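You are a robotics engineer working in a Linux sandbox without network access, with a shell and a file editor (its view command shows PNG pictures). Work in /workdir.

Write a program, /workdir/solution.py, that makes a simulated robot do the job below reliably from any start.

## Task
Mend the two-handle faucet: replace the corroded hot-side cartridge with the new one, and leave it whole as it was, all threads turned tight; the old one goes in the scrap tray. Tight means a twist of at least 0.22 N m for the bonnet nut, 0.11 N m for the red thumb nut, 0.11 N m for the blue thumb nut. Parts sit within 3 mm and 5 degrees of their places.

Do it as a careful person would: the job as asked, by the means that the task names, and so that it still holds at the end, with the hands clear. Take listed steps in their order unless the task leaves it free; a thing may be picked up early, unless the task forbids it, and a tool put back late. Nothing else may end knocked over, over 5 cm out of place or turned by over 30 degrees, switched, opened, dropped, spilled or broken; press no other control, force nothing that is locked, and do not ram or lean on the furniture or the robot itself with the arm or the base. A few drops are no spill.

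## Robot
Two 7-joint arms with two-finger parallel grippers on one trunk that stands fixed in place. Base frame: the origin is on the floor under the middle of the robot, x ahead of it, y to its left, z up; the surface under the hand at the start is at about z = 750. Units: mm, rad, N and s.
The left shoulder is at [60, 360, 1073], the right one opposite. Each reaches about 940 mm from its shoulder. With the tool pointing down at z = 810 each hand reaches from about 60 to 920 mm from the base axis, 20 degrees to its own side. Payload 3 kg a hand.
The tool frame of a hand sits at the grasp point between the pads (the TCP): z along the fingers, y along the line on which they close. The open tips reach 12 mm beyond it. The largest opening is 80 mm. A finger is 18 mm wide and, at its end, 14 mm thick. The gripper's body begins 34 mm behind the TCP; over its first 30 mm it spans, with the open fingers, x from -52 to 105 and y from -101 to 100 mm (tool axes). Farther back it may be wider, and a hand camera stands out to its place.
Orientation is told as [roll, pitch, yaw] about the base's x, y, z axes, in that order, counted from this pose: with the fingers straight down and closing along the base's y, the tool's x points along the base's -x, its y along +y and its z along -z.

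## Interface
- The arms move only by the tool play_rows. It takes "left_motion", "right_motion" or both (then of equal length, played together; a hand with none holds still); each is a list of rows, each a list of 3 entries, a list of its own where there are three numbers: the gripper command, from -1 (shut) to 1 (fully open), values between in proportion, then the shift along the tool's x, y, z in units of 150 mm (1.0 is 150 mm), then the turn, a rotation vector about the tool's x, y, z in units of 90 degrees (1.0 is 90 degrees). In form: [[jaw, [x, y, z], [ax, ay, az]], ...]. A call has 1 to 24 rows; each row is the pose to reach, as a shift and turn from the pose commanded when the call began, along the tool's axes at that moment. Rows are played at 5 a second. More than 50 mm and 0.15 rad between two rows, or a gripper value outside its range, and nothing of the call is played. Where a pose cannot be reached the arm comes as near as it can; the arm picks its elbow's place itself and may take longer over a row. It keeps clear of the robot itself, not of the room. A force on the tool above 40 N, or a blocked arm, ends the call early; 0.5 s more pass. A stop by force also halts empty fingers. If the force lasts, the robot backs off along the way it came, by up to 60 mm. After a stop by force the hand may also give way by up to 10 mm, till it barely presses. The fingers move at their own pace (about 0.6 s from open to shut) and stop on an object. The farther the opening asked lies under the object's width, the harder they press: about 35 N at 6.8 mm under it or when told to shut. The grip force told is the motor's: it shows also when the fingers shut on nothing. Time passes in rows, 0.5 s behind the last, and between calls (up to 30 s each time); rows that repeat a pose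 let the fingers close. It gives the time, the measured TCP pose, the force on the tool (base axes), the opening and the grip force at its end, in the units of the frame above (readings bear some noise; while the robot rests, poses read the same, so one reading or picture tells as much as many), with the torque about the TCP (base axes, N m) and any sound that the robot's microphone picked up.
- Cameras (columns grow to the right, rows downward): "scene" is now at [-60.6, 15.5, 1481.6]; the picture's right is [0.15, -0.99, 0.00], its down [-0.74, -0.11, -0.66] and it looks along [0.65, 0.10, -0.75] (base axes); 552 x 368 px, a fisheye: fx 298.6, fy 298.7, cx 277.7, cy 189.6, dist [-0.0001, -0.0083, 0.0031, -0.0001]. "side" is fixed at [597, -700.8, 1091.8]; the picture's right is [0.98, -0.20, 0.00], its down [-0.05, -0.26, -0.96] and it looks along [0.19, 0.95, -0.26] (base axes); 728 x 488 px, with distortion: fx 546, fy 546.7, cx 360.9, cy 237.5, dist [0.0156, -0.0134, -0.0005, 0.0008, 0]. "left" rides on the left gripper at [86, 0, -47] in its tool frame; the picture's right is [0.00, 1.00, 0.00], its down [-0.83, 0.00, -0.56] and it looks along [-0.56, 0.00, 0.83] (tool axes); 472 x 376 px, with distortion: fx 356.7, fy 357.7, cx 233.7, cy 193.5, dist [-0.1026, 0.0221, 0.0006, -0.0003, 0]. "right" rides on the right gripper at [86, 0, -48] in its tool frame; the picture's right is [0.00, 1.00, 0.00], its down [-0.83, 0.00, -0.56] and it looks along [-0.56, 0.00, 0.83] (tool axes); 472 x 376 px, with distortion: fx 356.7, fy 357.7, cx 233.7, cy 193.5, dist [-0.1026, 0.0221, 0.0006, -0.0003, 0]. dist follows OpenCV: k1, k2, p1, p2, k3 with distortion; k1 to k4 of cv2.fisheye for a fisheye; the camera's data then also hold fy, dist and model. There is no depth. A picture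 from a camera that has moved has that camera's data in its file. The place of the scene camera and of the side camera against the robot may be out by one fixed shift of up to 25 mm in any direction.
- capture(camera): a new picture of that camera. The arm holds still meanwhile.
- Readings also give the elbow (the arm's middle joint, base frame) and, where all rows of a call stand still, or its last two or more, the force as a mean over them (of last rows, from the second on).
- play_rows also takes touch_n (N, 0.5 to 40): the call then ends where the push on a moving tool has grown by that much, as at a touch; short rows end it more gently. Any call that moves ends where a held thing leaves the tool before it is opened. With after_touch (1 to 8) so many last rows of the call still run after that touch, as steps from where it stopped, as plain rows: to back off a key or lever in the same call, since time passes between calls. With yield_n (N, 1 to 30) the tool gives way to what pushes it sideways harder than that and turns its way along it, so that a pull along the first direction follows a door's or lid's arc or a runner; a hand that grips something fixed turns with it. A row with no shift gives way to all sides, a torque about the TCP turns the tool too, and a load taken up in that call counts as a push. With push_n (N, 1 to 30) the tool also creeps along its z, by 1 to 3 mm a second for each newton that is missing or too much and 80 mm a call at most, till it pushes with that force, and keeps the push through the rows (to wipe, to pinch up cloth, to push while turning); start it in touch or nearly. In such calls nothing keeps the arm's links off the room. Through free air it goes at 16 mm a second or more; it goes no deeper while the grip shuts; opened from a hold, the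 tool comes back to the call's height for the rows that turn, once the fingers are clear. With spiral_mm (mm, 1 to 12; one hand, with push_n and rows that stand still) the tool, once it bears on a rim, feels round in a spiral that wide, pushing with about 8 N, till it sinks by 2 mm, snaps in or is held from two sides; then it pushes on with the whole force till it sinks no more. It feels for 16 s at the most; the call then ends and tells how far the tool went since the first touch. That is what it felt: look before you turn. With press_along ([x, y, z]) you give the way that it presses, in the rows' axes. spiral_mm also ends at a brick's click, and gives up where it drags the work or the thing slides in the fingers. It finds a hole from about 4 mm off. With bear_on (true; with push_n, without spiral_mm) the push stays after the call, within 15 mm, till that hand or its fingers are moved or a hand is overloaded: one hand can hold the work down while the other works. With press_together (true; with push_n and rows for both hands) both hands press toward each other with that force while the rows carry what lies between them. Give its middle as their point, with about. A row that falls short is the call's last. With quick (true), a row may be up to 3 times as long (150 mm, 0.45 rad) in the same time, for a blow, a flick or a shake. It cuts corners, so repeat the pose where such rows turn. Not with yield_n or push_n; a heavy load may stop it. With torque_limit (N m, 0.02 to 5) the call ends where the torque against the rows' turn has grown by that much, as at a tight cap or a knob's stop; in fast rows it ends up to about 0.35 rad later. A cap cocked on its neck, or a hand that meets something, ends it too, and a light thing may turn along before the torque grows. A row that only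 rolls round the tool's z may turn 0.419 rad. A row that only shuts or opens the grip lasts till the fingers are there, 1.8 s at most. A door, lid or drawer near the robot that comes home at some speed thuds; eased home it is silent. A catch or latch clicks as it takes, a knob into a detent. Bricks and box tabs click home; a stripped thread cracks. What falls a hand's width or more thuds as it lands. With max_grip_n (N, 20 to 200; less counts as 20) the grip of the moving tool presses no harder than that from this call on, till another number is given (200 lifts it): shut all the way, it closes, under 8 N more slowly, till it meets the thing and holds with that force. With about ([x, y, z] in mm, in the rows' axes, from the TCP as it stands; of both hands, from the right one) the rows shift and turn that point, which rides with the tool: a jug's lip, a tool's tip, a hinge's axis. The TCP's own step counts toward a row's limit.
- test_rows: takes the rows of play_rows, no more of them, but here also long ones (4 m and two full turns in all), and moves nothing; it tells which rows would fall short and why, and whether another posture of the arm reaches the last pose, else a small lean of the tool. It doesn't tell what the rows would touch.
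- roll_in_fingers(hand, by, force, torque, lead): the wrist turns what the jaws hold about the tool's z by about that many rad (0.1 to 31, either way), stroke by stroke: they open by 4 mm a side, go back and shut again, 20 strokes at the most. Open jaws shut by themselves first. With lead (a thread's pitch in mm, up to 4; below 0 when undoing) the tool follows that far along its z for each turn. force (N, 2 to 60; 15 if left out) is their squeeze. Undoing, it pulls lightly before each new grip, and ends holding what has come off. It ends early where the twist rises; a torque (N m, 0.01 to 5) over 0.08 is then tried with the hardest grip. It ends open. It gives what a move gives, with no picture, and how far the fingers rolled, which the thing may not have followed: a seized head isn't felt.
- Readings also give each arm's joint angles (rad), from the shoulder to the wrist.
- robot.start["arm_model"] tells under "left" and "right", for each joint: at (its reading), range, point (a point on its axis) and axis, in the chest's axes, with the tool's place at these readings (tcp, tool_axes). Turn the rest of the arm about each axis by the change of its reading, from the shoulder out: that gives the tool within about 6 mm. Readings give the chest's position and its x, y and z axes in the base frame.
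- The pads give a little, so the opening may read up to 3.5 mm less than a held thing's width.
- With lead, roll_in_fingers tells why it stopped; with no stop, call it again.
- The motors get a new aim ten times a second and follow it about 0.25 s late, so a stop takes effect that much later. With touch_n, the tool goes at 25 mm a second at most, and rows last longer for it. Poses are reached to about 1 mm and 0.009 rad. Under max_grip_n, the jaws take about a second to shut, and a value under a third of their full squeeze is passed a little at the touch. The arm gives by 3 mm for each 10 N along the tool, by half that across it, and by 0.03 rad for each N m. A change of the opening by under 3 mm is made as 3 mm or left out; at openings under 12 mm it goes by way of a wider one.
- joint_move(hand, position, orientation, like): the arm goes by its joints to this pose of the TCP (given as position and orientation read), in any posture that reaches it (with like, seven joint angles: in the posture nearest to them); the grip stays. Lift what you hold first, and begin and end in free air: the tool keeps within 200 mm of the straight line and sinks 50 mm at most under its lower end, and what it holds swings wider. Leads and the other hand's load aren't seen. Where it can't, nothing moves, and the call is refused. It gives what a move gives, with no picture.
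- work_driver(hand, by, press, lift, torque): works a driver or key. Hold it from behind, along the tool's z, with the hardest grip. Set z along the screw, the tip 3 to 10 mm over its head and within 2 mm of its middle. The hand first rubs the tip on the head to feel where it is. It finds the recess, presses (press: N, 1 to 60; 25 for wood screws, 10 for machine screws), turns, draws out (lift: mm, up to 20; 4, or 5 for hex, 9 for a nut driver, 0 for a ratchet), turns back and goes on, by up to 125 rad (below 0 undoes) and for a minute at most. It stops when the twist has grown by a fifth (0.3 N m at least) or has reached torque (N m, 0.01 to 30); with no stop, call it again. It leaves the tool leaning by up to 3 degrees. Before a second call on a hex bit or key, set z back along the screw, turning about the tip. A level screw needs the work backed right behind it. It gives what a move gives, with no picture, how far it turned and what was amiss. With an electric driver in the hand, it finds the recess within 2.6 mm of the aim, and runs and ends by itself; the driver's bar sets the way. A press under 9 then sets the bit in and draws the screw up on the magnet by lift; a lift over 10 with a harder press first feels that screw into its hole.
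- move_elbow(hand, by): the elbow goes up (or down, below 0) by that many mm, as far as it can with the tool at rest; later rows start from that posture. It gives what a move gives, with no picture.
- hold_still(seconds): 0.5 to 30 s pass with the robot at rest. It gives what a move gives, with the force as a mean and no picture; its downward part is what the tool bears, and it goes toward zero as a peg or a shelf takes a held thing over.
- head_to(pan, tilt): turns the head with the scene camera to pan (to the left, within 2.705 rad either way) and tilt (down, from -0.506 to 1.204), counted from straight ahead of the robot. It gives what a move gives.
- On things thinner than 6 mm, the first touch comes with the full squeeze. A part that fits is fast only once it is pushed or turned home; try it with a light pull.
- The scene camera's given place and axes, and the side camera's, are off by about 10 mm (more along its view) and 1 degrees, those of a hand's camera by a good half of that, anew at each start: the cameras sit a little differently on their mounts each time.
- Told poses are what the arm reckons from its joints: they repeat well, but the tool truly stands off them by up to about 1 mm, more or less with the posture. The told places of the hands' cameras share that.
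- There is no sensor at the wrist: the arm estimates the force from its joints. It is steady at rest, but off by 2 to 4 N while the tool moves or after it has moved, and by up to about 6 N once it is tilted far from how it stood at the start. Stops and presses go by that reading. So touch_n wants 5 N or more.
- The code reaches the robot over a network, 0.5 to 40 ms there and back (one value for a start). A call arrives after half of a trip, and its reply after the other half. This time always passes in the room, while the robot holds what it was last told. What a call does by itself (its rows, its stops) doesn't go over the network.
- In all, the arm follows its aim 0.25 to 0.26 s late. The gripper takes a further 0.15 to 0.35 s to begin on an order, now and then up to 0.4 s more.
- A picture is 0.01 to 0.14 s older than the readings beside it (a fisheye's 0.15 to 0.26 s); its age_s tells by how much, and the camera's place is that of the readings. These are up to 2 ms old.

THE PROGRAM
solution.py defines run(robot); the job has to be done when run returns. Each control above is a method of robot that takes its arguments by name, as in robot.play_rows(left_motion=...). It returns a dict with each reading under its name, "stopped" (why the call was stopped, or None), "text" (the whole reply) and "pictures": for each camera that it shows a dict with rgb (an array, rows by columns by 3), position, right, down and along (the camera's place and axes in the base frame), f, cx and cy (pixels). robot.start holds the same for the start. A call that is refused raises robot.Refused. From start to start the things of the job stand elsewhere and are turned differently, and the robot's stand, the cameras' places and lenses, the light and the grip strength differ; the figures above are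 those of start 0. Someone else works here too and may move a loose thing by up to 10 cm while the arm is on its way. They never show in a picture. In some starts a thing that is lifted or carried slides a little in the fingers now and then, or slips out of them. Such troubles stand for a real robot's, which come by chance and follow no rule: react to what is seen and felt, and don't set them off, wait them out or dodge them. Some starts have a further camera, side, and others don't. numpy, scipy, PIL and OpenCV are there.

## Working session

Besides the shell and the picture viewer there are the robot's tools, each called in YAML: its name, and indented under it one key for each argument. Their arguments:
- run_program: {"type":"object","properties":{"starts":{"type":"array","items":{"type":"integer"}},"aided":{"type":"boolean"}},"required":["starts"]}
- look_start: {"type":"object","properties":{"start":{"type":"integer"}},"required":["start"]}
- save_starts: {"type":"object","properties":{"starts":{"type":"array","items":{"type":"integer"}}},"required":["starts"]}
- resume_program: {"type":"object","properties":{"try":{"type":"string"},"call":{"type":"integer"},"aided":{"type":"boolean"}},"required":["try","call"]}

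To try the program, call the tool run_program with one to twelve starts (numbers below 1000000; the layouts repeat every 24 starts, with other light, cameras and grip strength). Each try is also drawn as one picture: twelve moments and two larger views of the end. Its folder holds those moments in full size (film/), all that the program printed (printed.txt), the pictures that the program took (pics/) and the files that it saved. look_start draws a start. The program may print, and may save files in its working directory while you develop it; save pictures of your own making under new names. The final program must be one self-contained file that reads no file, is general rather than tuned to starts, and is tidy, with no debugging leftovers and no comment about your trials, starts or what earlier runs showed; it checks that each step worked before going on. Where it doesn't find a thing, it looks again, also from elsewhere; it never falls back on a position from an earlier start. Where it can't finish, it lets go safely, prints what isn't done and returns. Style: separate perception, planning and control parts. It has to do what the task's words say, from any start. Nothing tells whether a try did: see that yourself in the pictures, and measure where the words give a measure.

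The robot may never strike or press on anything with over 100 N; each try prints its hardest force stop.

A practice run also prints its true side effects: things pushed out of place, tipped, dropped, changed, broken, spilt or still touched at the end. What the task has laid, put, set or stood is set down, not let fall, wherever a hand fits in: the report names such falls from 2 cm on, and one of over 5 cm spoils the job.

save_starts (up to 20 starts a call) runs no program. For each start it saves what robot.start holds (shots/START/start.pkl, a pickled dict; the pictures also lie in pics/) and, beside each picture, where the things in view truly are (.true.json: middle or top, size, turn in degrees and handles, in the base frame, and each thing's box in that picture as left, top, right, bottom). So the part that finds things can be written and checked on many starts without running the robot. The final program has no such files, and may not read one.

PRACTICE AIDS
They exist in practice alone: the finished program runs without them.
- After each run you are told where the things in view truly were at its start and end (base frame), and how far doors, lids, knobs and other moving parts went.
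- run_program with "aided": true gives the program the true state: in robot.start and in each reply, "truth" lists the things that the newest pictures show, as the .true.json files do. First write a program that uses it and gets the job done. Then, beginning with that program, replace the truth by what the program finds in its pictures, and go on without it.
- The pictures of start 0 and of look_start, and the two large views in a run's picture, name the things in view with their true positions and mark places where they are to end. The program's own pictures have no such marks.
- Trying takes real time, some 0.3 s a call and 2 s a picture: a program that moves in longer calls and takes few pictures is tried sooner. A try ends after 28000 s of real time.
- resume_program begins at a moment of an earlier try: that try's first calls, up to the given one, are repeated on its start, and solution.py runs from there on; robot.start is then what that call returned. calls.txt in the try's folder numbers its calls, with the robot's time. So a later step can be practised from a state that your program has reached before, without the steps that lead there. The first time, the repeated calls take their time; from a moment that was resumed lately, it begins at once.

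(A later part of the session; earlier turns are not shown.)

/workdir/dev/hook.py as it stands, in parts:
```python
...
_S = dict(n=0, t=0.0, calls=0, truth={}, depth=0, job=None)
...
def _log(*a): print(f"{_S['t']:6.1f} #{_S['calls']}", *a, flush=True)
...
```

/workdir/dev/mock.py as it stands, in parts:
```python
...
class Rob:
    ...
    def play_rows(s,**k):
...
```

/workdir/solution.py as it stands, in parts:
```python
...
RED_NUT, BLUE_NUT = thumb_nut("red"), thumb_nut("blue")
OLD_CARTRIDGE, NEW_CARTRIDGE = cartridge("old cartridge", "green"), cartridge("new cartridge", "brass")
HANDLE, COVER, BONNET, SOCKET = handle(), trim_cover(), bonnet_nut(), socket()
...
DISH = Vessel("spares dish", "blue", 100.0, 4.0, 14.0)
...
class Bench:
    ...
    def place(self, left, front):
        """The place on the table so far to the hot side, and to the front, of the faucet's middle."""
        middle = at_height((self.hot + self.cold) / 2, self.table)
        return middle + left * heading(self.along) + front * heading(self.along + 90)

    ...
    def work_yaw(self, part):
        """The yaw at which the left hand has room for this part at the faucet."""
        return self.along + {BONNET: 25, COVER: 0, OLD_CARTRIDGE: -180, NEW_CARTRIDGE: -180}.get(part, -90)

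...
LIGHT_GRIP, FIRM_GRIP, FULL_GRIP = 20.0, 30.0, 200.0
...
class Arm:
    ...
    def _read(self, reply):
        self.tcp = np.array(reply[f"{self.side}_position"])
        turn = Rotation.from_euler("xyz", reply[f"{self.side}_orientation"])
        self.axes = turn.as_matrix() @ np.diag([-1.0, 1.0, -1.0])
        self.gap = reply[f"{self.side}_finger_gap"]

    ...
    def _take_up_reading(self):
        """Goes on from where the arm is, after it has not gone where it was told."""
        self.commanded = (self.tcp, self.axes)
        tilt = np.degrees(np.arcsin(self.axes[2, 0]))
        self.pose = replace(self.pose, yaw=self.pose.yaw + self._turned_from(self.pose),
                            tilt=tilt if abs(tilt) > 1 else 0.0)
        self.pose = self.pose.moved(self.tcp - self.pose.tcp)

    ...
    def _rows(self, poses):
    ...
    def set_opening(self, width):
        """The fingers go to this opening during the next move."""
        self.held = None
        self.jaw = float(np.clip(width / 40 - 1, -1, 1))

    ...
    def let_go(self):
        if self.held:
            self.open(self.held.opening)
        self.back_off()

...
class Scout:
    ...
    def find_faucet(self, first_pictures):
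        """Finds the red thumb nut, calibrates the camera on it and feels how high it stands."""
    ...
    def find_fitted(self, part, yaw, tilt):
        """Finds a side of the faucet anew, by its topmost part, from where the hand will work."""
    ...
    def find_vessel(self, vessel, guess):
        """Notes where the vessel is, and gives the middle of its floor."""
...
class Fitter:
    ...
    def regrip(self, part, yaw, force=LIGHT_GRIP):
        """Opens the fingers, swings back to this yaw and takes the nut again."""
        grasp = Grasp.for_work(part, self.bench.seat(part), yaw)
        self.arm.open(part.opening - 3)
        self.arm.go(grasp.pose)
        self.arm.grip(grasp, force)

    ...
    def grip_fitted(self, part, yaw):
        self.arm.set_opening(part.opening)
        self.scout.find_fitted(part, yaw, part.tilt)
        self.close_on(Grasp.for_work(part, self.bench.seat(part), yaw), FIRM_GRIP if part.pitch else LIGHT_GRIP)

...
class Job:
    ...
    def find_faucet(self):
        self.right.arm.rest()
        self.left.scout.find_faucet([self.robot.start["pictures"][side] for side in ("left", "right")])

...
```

```bash
cd /workdir; cp dev/final_039.py solution.py; d=$(ls -dt runs/* | head -1); echo $d; grep -v "^ *$" $d/printed.txt | cut -c1-330 | tail -40
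```

```text
runs/041_start194
   0.0 #0    T blue thum(773,-41,874 y-110 t0) two-handl(730,60,816 y-90 t0) new cartr(773,161,838 y-1 t0) trim cove(774,162,818 y-90 t0) faucet ha(774,162,852 y-91 t0) trim cove(773,-41,818 y-90 t0) faucet ha(773,-41,852 y-90 t0) red thumb(773,162,874 y-170 t0)
 926.6 #2    T spares di(771,292,757 y-91 t0)
 926.6 #2    best_match  S1red [672.6 -27.3 866. ] 8 -> ([674.1 -30.7 866. ],0.22) p1
 926.6 #2    best_match  S2 [674.1 -30.7 839. ] 3 -> ([676.3 -30.2 839. ],0.15) p1
 926.6 #2    best_match  S1red [773.3 165.5 866. ] 8 -> ([778.8 165.6 866. ],0.79) p1
 926.6 #2    best_match  S2 [778.8 165.6 839. ] 3 -> ([779.1 165.4 839. ],0.72) p1
 930.1 #4    T scrap tra(740,-180,761 y-90 t0)
 930.1 #4    best_match  S1red [778.8 165.6 866. ] 30 -> ([776.8 163.9 866. ],0.87) p2
 931.6 #6    best_match  S1red [776.8 163.9 866. ] 30 -> ([776.2 166.  866. ],0.88) p3
 934.8 #8    best_match  S1red [774.5 165.5 866. ] 30 -> ([769.4 162.6 866. ],0.97) p4
 936.1 #10    best_match  S1red [773.5 161.3 866. ] 10 -> ([773.5 162.1 866. ],0.96) p5
 938.6 #12    best_match  S1red [773.5 161.3 866. ] 10 -> ([773.9 160.9 866. ],0.85) p6
 939.9 #14    T corroded (738,-180,790 y-91 t0)
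 939.9 #14    best_match  S1red [773.6 161.2 866. ] 10 -> ([773.7 161.1 866. ],0.92) p7
 942.0 #16    best_match  S1red [773.6 161.2 866. ] 10 -> ([773.5 160.8 866. ],0.93) p8
 949.5 #22    feel_top L [773.6 161.1 866. ] -> 882.80 
 949.5 #22    finish  865.80 -> 0.21 mount=[-4.5 -4.2  3.1] [-0.6  0.1  0.5] foot=[773.7 161.1 865.8]
 954.5 #24    best_match  S1blue [774.2 -42.8 865.8] 8 -> ([774.3 -42.9 865.8],0.84) p9
 954.5 #24    best_match  S2 [774.3 -42.9 838.8] 3 -> ([774.3 -43.1 838.8],0.78) p9
 954.5 #24    best_match  S1blue [710.9 182.2 865.8] 8 -> ([707.7 183.  865.8],0.13) p9
 954.5 #24    best_match  S2 [707.7 183.  838.8] 3 -> ([710.  183.2 838.8],0.10) p9
 954.5 #24 BEFORE (-170.0, -90.0)
 957.3 #26    best_match  S1red [773.7 161.1 865.8] 8 -> ([773.5 161.4 865.8],0.92) p10
 960.2 #28    sink L 865.80 -> -0.10 pt=[773.8 161.5 865.7] e=[ 0.3  0.1 -0.1] gap=36.0 F=[0.  0.8 0.4]
 961.4 #29    close_on L G(red thumb nut,P[773.5 161.4 865.8]y-1t0,w21/36) 30.00 -> None pt=[773.5 161.7 865.8] e=[ 0.4  0.3 -0. ] gap=20.8 F=[-0.2  1.1  1.1] off=[ 0.4  0.  16. ]
 961.4 #29 GRIPPED (-170.0, -90.0)
 975.5 #33    ! roll_in_fingers fingers rolled: 0.017 strokes: 2 stopped: the twist at the wrist rose to the torque asked for
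 975.5 #34    T red thumb(773,162,874 y-168 t0)
 975.5 #34 ROLL 0.11 (-168.0, -90.0) the twist at the wrist rose to the torque asked for
 989.1 #38    ! roll_in_fingers fingers rolled: 0.017 strokes: 2 stopped: the twist at the wrist rose to the torque asked for
 989.1 #39    T red thumb(773,162,874 y-163 t0)
 989.1 #39 ROLL 0.14 (-163.0, -90.0) the twist at the wrist rose to the torque asked for
1003.0 #43    ! roll_in_fingers fingers rolled: 0.017 strokes: 2 stopped: the twist at the wrist rose to the torque asked for
1003.0 #44    T red thumb(773,162,874 y-159 t0)
1003.0 #44 ROLL 0.17 (-159.0, -90.0) the twist at the wrist rose to the torque asked for
1017.0 #48    ! roll_in_fingers fingers rolled: 0.035 strokes: 2 stopped: the twist at the wrist rose to the torque asked for
1017.0 #49 ROLL 0.2 (-160.0, -90.0) the twist at the wrist rose to the torque asked for
The faucet is mended and the old cartridge is in the scrap tray.
1023.5 #52 END rt=2560
```

```bash
cd /workdir; grep -n "def bonnet_nut" -A16 solution.py; grep -n "def work_yaw" -A8 solution.py; grep -n "def for_work" -A10 solution.py; grep -h "bonnet nu(" runs/0[23]*/printed.txt | head -12 | cut -c1-200; grep -n "self.stack" solution.py; grep -n "^def path" -A16 solution.py
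```

```text
205:def bonnet_nut():
206-    body = cylinder(17.5, 0.0, 18.0)
207-    shape = Shape((circle(6.2, 18.0), body), "brass", (circle(14.2, 0.0), body))
208-    return Part("bonnet nut", shape, shape, Shape(stem(58.0, 18.0) + (body,), "brass"),
209-                58.0, 13.5, 35.0, tilt=40.0, pitch=1.5, turns=3.0, flats=12)
210-
211-
212-def socket():
213-    shape = Shape((circle(11.1, 16.5), circle(13.7, 16.5), cylinder(13.7, 0.0, 16.5)), "brass")
214-    return Part("socket", shape, shape, shape, 52.0, 0.0, 0.0)
215-
216-
217-RED_NUT, BLUE_NUT = thumb_nut("red"), thumb_nut("blue")
218-OLD_CARTRIDGE, NEW_CARTRIDGE = cartridge("old cartridge", "green"), cartridge("new cartridge", "brass")
219-HANDLE, COVER, BONNET, SOCKET = handle(), trim_cover(), bonnet_nut(), socket()
220-PARTS = (RED_NUT, BLUE_NUT, OLD_CARTRIDGE, NEW_CARTRIDGE, HANDLE, COVER, BONNET, SOCKET)
221-DISH = Vessel("spares dish", "blue", 100.0, 4.0, 14.0)
718:    def work_yaw(self, part):
719-        """The yaw at which the left hand has room for this part at the faucet."""
720-        return self.along + {BONNET: 25, COVER: 0, OLD_CARTRIDGE: -180, NEW_CARTRIDGE: -180}.get(part, -90)
721-
722-    def narrows(self):
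723-        """The heights, from the top down, at which a part that is put on may catch."""
724-        if self.stack[-1] is SOCKET:
725-            return [self.seat(SOCKET)[2] + SOCKET.shape.height]
726-        return [self.table + STEM_TIP, self.table + STEM_SHOULDER]
639:    def for_work(cls, part, foot, yaw):
640-        """The grasp with which the part is taken off the faucet and put on it."""
641-        pose = Pose(foot + part.grip * UP, yaw, part.tilt, (0.0, 0.0, part.tilt / 10)).about(foot)
642-        return cls(part, pose, pose.axes.T, part.width, part.opening)
643-
644-    def fits(self, gap):
645-        """Whether fingers that have stopped at this gap hold the part as meant."""
646-        least = 1.5 if self.hollow else min(self.width, self.part.width) - 2.5
647-        return least < gap < self.width + 2.5
648-
649-    def closed(self, pose, gap):
 152.4 #102    T bonnet nu(773,162,817 y-90 t0)
 162.5 #110    T bonnet nu(773,162,818 y-60 t0)
 169.5 #114    T bonnet nu(773,162,818 y0 t0)
 176.1 #118    T bonnet nu(773,162,818 y61 t0)
 183.0 #122    T bonnet nu(773,162,818 y123 t0)
 190.7 #126    T bonnet nu(773,162,819 y-177 t0)
 197.3 #130    T bonnet nu(773,162,819 y-117 t0)
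 204.2 #134    T bonnet nu(773,162,819 y-57 t0)
 211.3 #138    T bonnet nu(773,162,819 y4 t0)
 217.9 #142    T bonnet nu(773,162,820 y65 t0)
 224.6 #146    T bonnet nu(773,162,820 y125 t0)
 231.8 #150    T bonnet nu(773,162,820 y-175 t0)
687:        self.stack = [SOCKET, OLD_CARTRIDGE, BONNET, COVER, HANDLE, RED_NUT]    # on the hot side
716:        return part is BLUE_NUT or part in self.stack
724:        if self.stack[-1] is SOCKET:
737:        self.stack.append(part)
785:                   for part in self.stack if part is not without for radius, height in part.shape.rings]
605:def path(start, goal, step):
606-    """Poses from start to goal, spaced as the rows of a call may be."""
607-    distance = np.linalg.norm(goal.point - start.by(goal.offset).point)
608-    angle = np.hypot(goal.yaw - start.yaw, goal.tilt - start.tilt)
609-    only_rolls = start.tilt == goal.tilt == 0 and distance < 1.5
610-    count = int(np.ceil(max(distance / step, angle / (23.0 if only_rolls else 8.0), 1) - 1e-6))
611-    return [start.toward(goal, (k + 1) / count) for k in range(count)]
612-
613-
614-def through(corners, step):
615-    return [pose for start, goal in zip(corners, corners[1:]) for pose in path(start, goal, step)]
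616-
617-
618-def viewpoint(target, yaw, tilt, z):
619-    """The pose at height z from which the camera has the target ahead of the fingers."""
620-    pose = Pose(at_height(target, z), yaw, tilt)
621-    camera = pose.tcp + pose.axes @ (86.0, 0.0, -47.0)
```

```bash
cd /workdir; cat > dev/exp11.py <<'E'

# ---- experiment: twist of the bonnet nut as a finished try has left it ----
def _rel(name='bonnet'):
    T = {t['name'][:6]: t['yaw'] for t in _S['last'].get('truth') or [] if 'yaw' in t}
    return T.get(name[:6]), T.get('two-ha')
def _probe_steps(self):
    _S['job'] = self
    f, a, b = self.left, self.left.arm, self.bench
    b.stack[1] = NEW_CARTRIDGE
    def first():
        f.scout.find_faucet([]); f.scout.find_vessel(DISH, b.place(240, 0))
    def probe():
        mid = b.work_yaw(BONNET)
        a.set_opening(BONNET.opening); f.scout.find_fitted(BONNET, mid, BONNET.tilt)
        _S['hush'] = True
        nut = _rel()[0]; _log('BEFORE', _rel())
        yaw = mid + (nut - mid) % 30
        f.grip_fitted(BONNET, yaw); _log('GRIPPED', f"{yaw:.0f}", a.gap, _rel())
        for limit in (0.22, 0.26, 0.30, 0.36, 0.45):
            yaw = mid + (_rel()[0] - mid) % 30
            f.regrip(BONNET, yaw, FULL_GRIP)
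            r0 = a.robot.hold_still(seconds=1.0); before = _rel()
            poses = [replace(a.pose, yaw=yaw - 0.8 * k) for k in range(1, 25)]
            r = a.robot.play_rows(**a._rows(poses), torque_limit=limit)
            r1 = a.robot.hold_still(seconds=1.0)
            a._read(r1); a._take_up_reading()
            _log('LIMIT', limit, 'gap', r0['left_finger_gap'], r1['left_finger_gap'], 'grip', r1['left_finger_force'], 'hand turned', f"{a.pose.yaw - yaw:.1f}",
                 'Mz', r0['left_moment'][2], r['left_moment'][2], r1['left_moment'][2], 'nut', before, _rel(), r['stopped'])
        a.let_go()
    return [('find', first)] + [(f'off {p.name}', partial(f.lift_off, p)) for p in (RED_NUT, HANDLE, COVER)] + [('probe', probe)]
Job.steps = _probe_steps
ATTEMPTS = 5
E
cat dev/final_039.py dev/hook.py dev/exp11.py > solution.py; python3 -m py_compile solution.py && echo ok
```

```text
ok
```

resume_program:
  try: "040_start194"
  call: 664
  aided: true

```text
start 194: the program ran to its end; ended at 1139 s after 135 calls; force stops 0; side effects: none; picture: runs/042_start194/film.png
truly, at the start (base frame, mm): two-handle faucet middle [730.0, 60.0, 816.0], turned -90.0 degrees; new cartridge middle [771.0, 292.0, 790.0], turned -1.0 degrees; trim cover middle [773.0, 162.0, 818.0], turned -90.0 degrees; faucet handle middle [773.0, 162.0, 852.0], turned -90.0 degrees; trim cover middle [773.0, -42.0, 818.0], turned -90.0 degrees; faucet handle middle [773.0, -42.0, 852.0], turned -90.0 degrees; red thumb nut middle [773.0, 162.0, 874.0], turned -90.0 degrees; blue thumb nut middle [773.0, -42.0, 874.0], turned -90.0 degrees; scrap tray inside top [740.0, -180.0, 754.0], turned -90.0 degrees; scrap tray middle [740.0, -180.0, 761.0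], turned -90.0 degrees; spares dish middle [771.0, 292.0, 757.0], turned -91.0 degrees
truly, at the end (base frame, mm): two-handle faucet middle [730.0, 60.0, 816.0], turned -90.0 degrees; new cartridge middle [773.0, 161.0, 838.0], turned -1.0 degrees; trim cover middle [646.0, 339.0, 766.0], turned -90.0 degrees; faucet handle middle [639.0, 269.0, 763.0], turned -92.0 degrees; trim cover middle [773.0, -41.0, 818.0], turned -90.0 degrees; faucet handle middle [773.0, -41.0, 852.0], turned -90.0 degrees; bonnet nut middle [772.0, 162.0, 817.0], turned -103.0 degrees; red thumb nut middle [639.0, 198.0, 758.0], turned 152.0 degrees; blue thumb nut middle [773.0, -41.0, 874.0], turned -109.0 degrees; corroded hot-side cartridge middle [738.0, -180.0, 790.0], turned -91.0 degrees; scrap tray inside top [740.0, -180.0, 754.0], turned -90.0 degrees
truly, parts that move: brown carton back bottom flap turns from 90 (shut) to 0 (open) degrees: 0 at the start, 0 to 0 on the way, 0 at the end; brown carton front bottom flap turns from 90 (shut) to 0 (open) degrees: 0 at the start, 0 to 0 on the way, 0 at the end; brown carton left bottom flap turns from 90 (shut) to 0 (open) degrees: 0 at the start, 0 to 0 on the way, 0 at the end
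```

```bash
cd /workdir; cp dev/final_039.py solution.py; d=$(ls -dt runs/* | head -1); echo $d; grep -v "^ *$" $d/printed.txt | grep -v best_match | cut -c1-330 | tail -40
```

```text
runs/042_start194
1010.3 #62    T red thumb(774,162,878 y-133 t0)
1011.8 #64    pulls_free L -> True pt=[773.4 161.1 874.5] e=[-0.1  0.1 -0.5] gap=20.8 F=[-0.7  0.9 -1.2]
1011.8 #64    T red thumb(774,162,883 y-134 t0)
1014.9 #66    T red thumb(639,198,801 y152 t0)
1019.2 #67    sink L 749.75 -> 0.15 pt=[638.6 197.9 749.9] e=[-0.  -0.7  0. ] gap=20.8 F=[0.6 0.1 1.6]
1019.2 #67    T red thumb(639,198,759 y152 t0)
1022.5 #69    set_down L  -> None P[638.6 198.6 891. ]y0t0
1024.5 #71    T new cartr(774,161,838 y-1 t0)
1028.1 #73    sink L 838.75 -> -0.35 pt=[774.8 161.2 838.4] e=[ 0.4  0.2 -0.3] gap=57.8 F=[-0.9  0.7  0.1]
1029.5 #74    close_on L G(handle,P[774.4 161.  838.8]y0t0,w43/58) 20.00 -> None pt=[774.4 161.4 838.8] e=[ 0.5  0.4 -0.4] gap=43.9 F=[-0.6  0.9  0.2] off=[ 0.5  0.  20.6]
1030.9 #76    pulls_free L -> True pt=[774.5 161.  845.5] e=[0.6 0.  0.4] gap=43.9 F=[-0.8  0.7 -2.7]
1030.9 #76    T faucet ha(774,161,859 y-91 t4)
1034.9 #78    T faucet ha(639,268,806 y-91 t4)
1040.3 #80    sink L 749.75 -> 0.70 pt=[640.3 268.7 750.5] e=[ 0.9 -0.4  0. ] gap=43.9 F=[-1.3  1.4  1.2]
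1040.3 #80    T faucet ha(640,269,764 y-92 t1)
1043.2 #82    set_down L  -> None P[639.5 269.1 886.1]y-0t0
1046.6 #84    T bonnet nu(773,162,817 y-100 t0)
1051.2 #86    sink L 801.75 -> 0.39 pt=[774.2 162.4 802.1] e=[0.1 0.7 0.4] gap=63.7 F=[-0.8  1.9  0.9]
1052.5 #87    close_on L G(trim cover,P[774.1 161.8 801.8]y90t40,w48/64) 20.00 -> None pt=[774.  161.8 801.8] e=[-0.1  0.4  0.2] gap=48.5 F=[-0.8  1.5  0.8] off=[-14.   -0.   21.2]
1054.5 #89    pulls_free L -> True pt=[774.3 161.6 807.2] e=[ 0.2  0.2 -0.4] gap=48.5 F=[-0.9  1.5 -1.9]
1054.5 #89    T trim cove(774,162,824 y-91 t0)
1059.6 #91    T trim cove(639,339,814 y-91 t0)
1064.5 #92    sink L 749.75 -> -0.20 pt=[638.9 338.9 749.5] e=[ 0.2 -0.4  0. ] gap=48.5 F=[-1.5  2.6  0.6]
1064.5 #92    T trim cove(639,339,767 y-91 t0)
1067.6 #94    set_down L  -> None P[638.8 339.2 884.5]y90t40
1070.0 #96    T trim cove(646,339,766 y-90 t0)
1070.0 #96 BEFORE (-100.0, -90.0)
1075.8 #100    sink L 807.75 -> -0.51 pt=[773.7 160.3 807.2] e=[ 0.4 -0.3 -0.5] gap=49.5 F=[0.8 1.3 1.6]
1077.5 #101    close_on L G(bonnet nut,P[773.2 160.7 807.8]y140t40,w35/50) 30.00 -> None pt=[773.5 161.1 807.8] e=[ 0.5  0.2 -0.5] gap=35.6 F=[0.3 0.5 1.4] off=[-8.6 -0.  13.7]
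1077.5 #101 GRIPPED 140 35.6 (-100.0, -90.0)
1083.2 #106    ! play_rows stopped in row 3 (left hand): the torque grew by the amount asked; the commanded pose is now the measured one
1084.7 #107 LIMIT 0.22 gap 35.6 35.6 grip 28.8 hand turned -0.2 Mz -0.15 -0.52 -0.56 nut (-100.0, -90.0) (-100.0, -90.0) stopped in row 3 (left hand): the torque grew by the amount asked; the commanded pose is now the measured one
1096.4 #112    ! play_rows stopped in row 24 (left hand): the torque grew by the amount asked; the commanded pose is now the measured one
1098.0 #113 LIMIT 0.26 gap 35.6 34.6 grip 26.6 hand turned -17.7 Mz -0.63 -0.17 -0.52 nut (-100.0, -90.0) (-101.0, -90.0) stopped in row 24 (left hand): the torque grew by the amount asked; the commanded pose is now the measured one
1103.9 #118    ! play_rows stopped in row 3 (left hand): the torque grew by the amount asked; the commanded pose is now the measured one
1105.5 #119 LIMIT 0.3 gap 35.6 35.6 grip 29.0 hand turned -0.5 Mz -0.67 -0.74 -0.67 nut (-101.0, -90.0) (-101.0, -90.0) stopped in row 3 (left hand): the torque grew by the amount asked; the commanded pose is now the measured one
1118.2 #125 LIMIT 0.36 gap 35.6 34.6 grip 25.8 hand turned -18.5 Mz -0.17 -0.06 -0.01 nut (-101.0, -90.0) (-102.0, -90.0) None
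1130.8 #131 LIMIT 0.45 gap 35.6 34.6 grip 29.2 hand turned -19.1 Mz 0.09 0.25 -0.22 nut (-102.0, -90.0) (-103.0, -90.0) None
The faucet is mended and the old cartridge is in the scrap tray.
1138.9 #135 END rt=496
```

```bash
cd /workdir; cmp solution.py dev/final_039.py && cmp solution.py runs/040_start195/solution.py && cmp solution.py runs/039_start172/solution.py && echo "solution.py is the file of the last 24 tries"; grep -H "While trying\|Not done" runs/039_*/printed.txt runs/040_*/printed.txt; grep -l "The faucet is mended" runs/039_*/printed.txt runs/040_*/printed.txt | wc -l
```

```text
solution.py is the file of the last 24 tries
runs/039_start175/printed.txt:While trying to fit the red thumb nut: the red thumb nut is no longer in its place.
runs/039_start177/printed.txt:While trying to fit the handle: the handle is no longer in its place.
runs/039_start179/printed.txt:While trying to take off the handle: the handle has slipped out of the fingers.
runs/039_start179/printed.txt:While trying to fit the handle: the handle has slipped out of the fingers.
runs/039_start182/printed.txt:While trying to fit the bonnet nut: the bonnet nut has slipped out of the fingers.
runs/039_start182/printed.txt:While trying to fit the bonnet nut: the bonnet nut is no longer in its place.
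runs/040_start184/printed.txt:While trying to fit the red thumb nut: the red thumb nut is not between the fingers.
runs/040_start185/printed.txt:While trying to fit the trim cover: the trim cover has slipped out of the fingers.
runs/040_start190/printed.txt:While trying to fit the bonnet nut: the bonnet nut has slipped out of the fingers.
runs/040_start190/printed.txt:While trying to fit the handle: the handle has slipped out of the fingers.
runs/040_start191/printed.txt:While trying to take off the bonnet nut: the bonnet nut has slipped out of the fingers.
runs/040_start194/printed.txt:While trying to fit the red thumb nut: the red thumb nut is no longer in its place.
24
```

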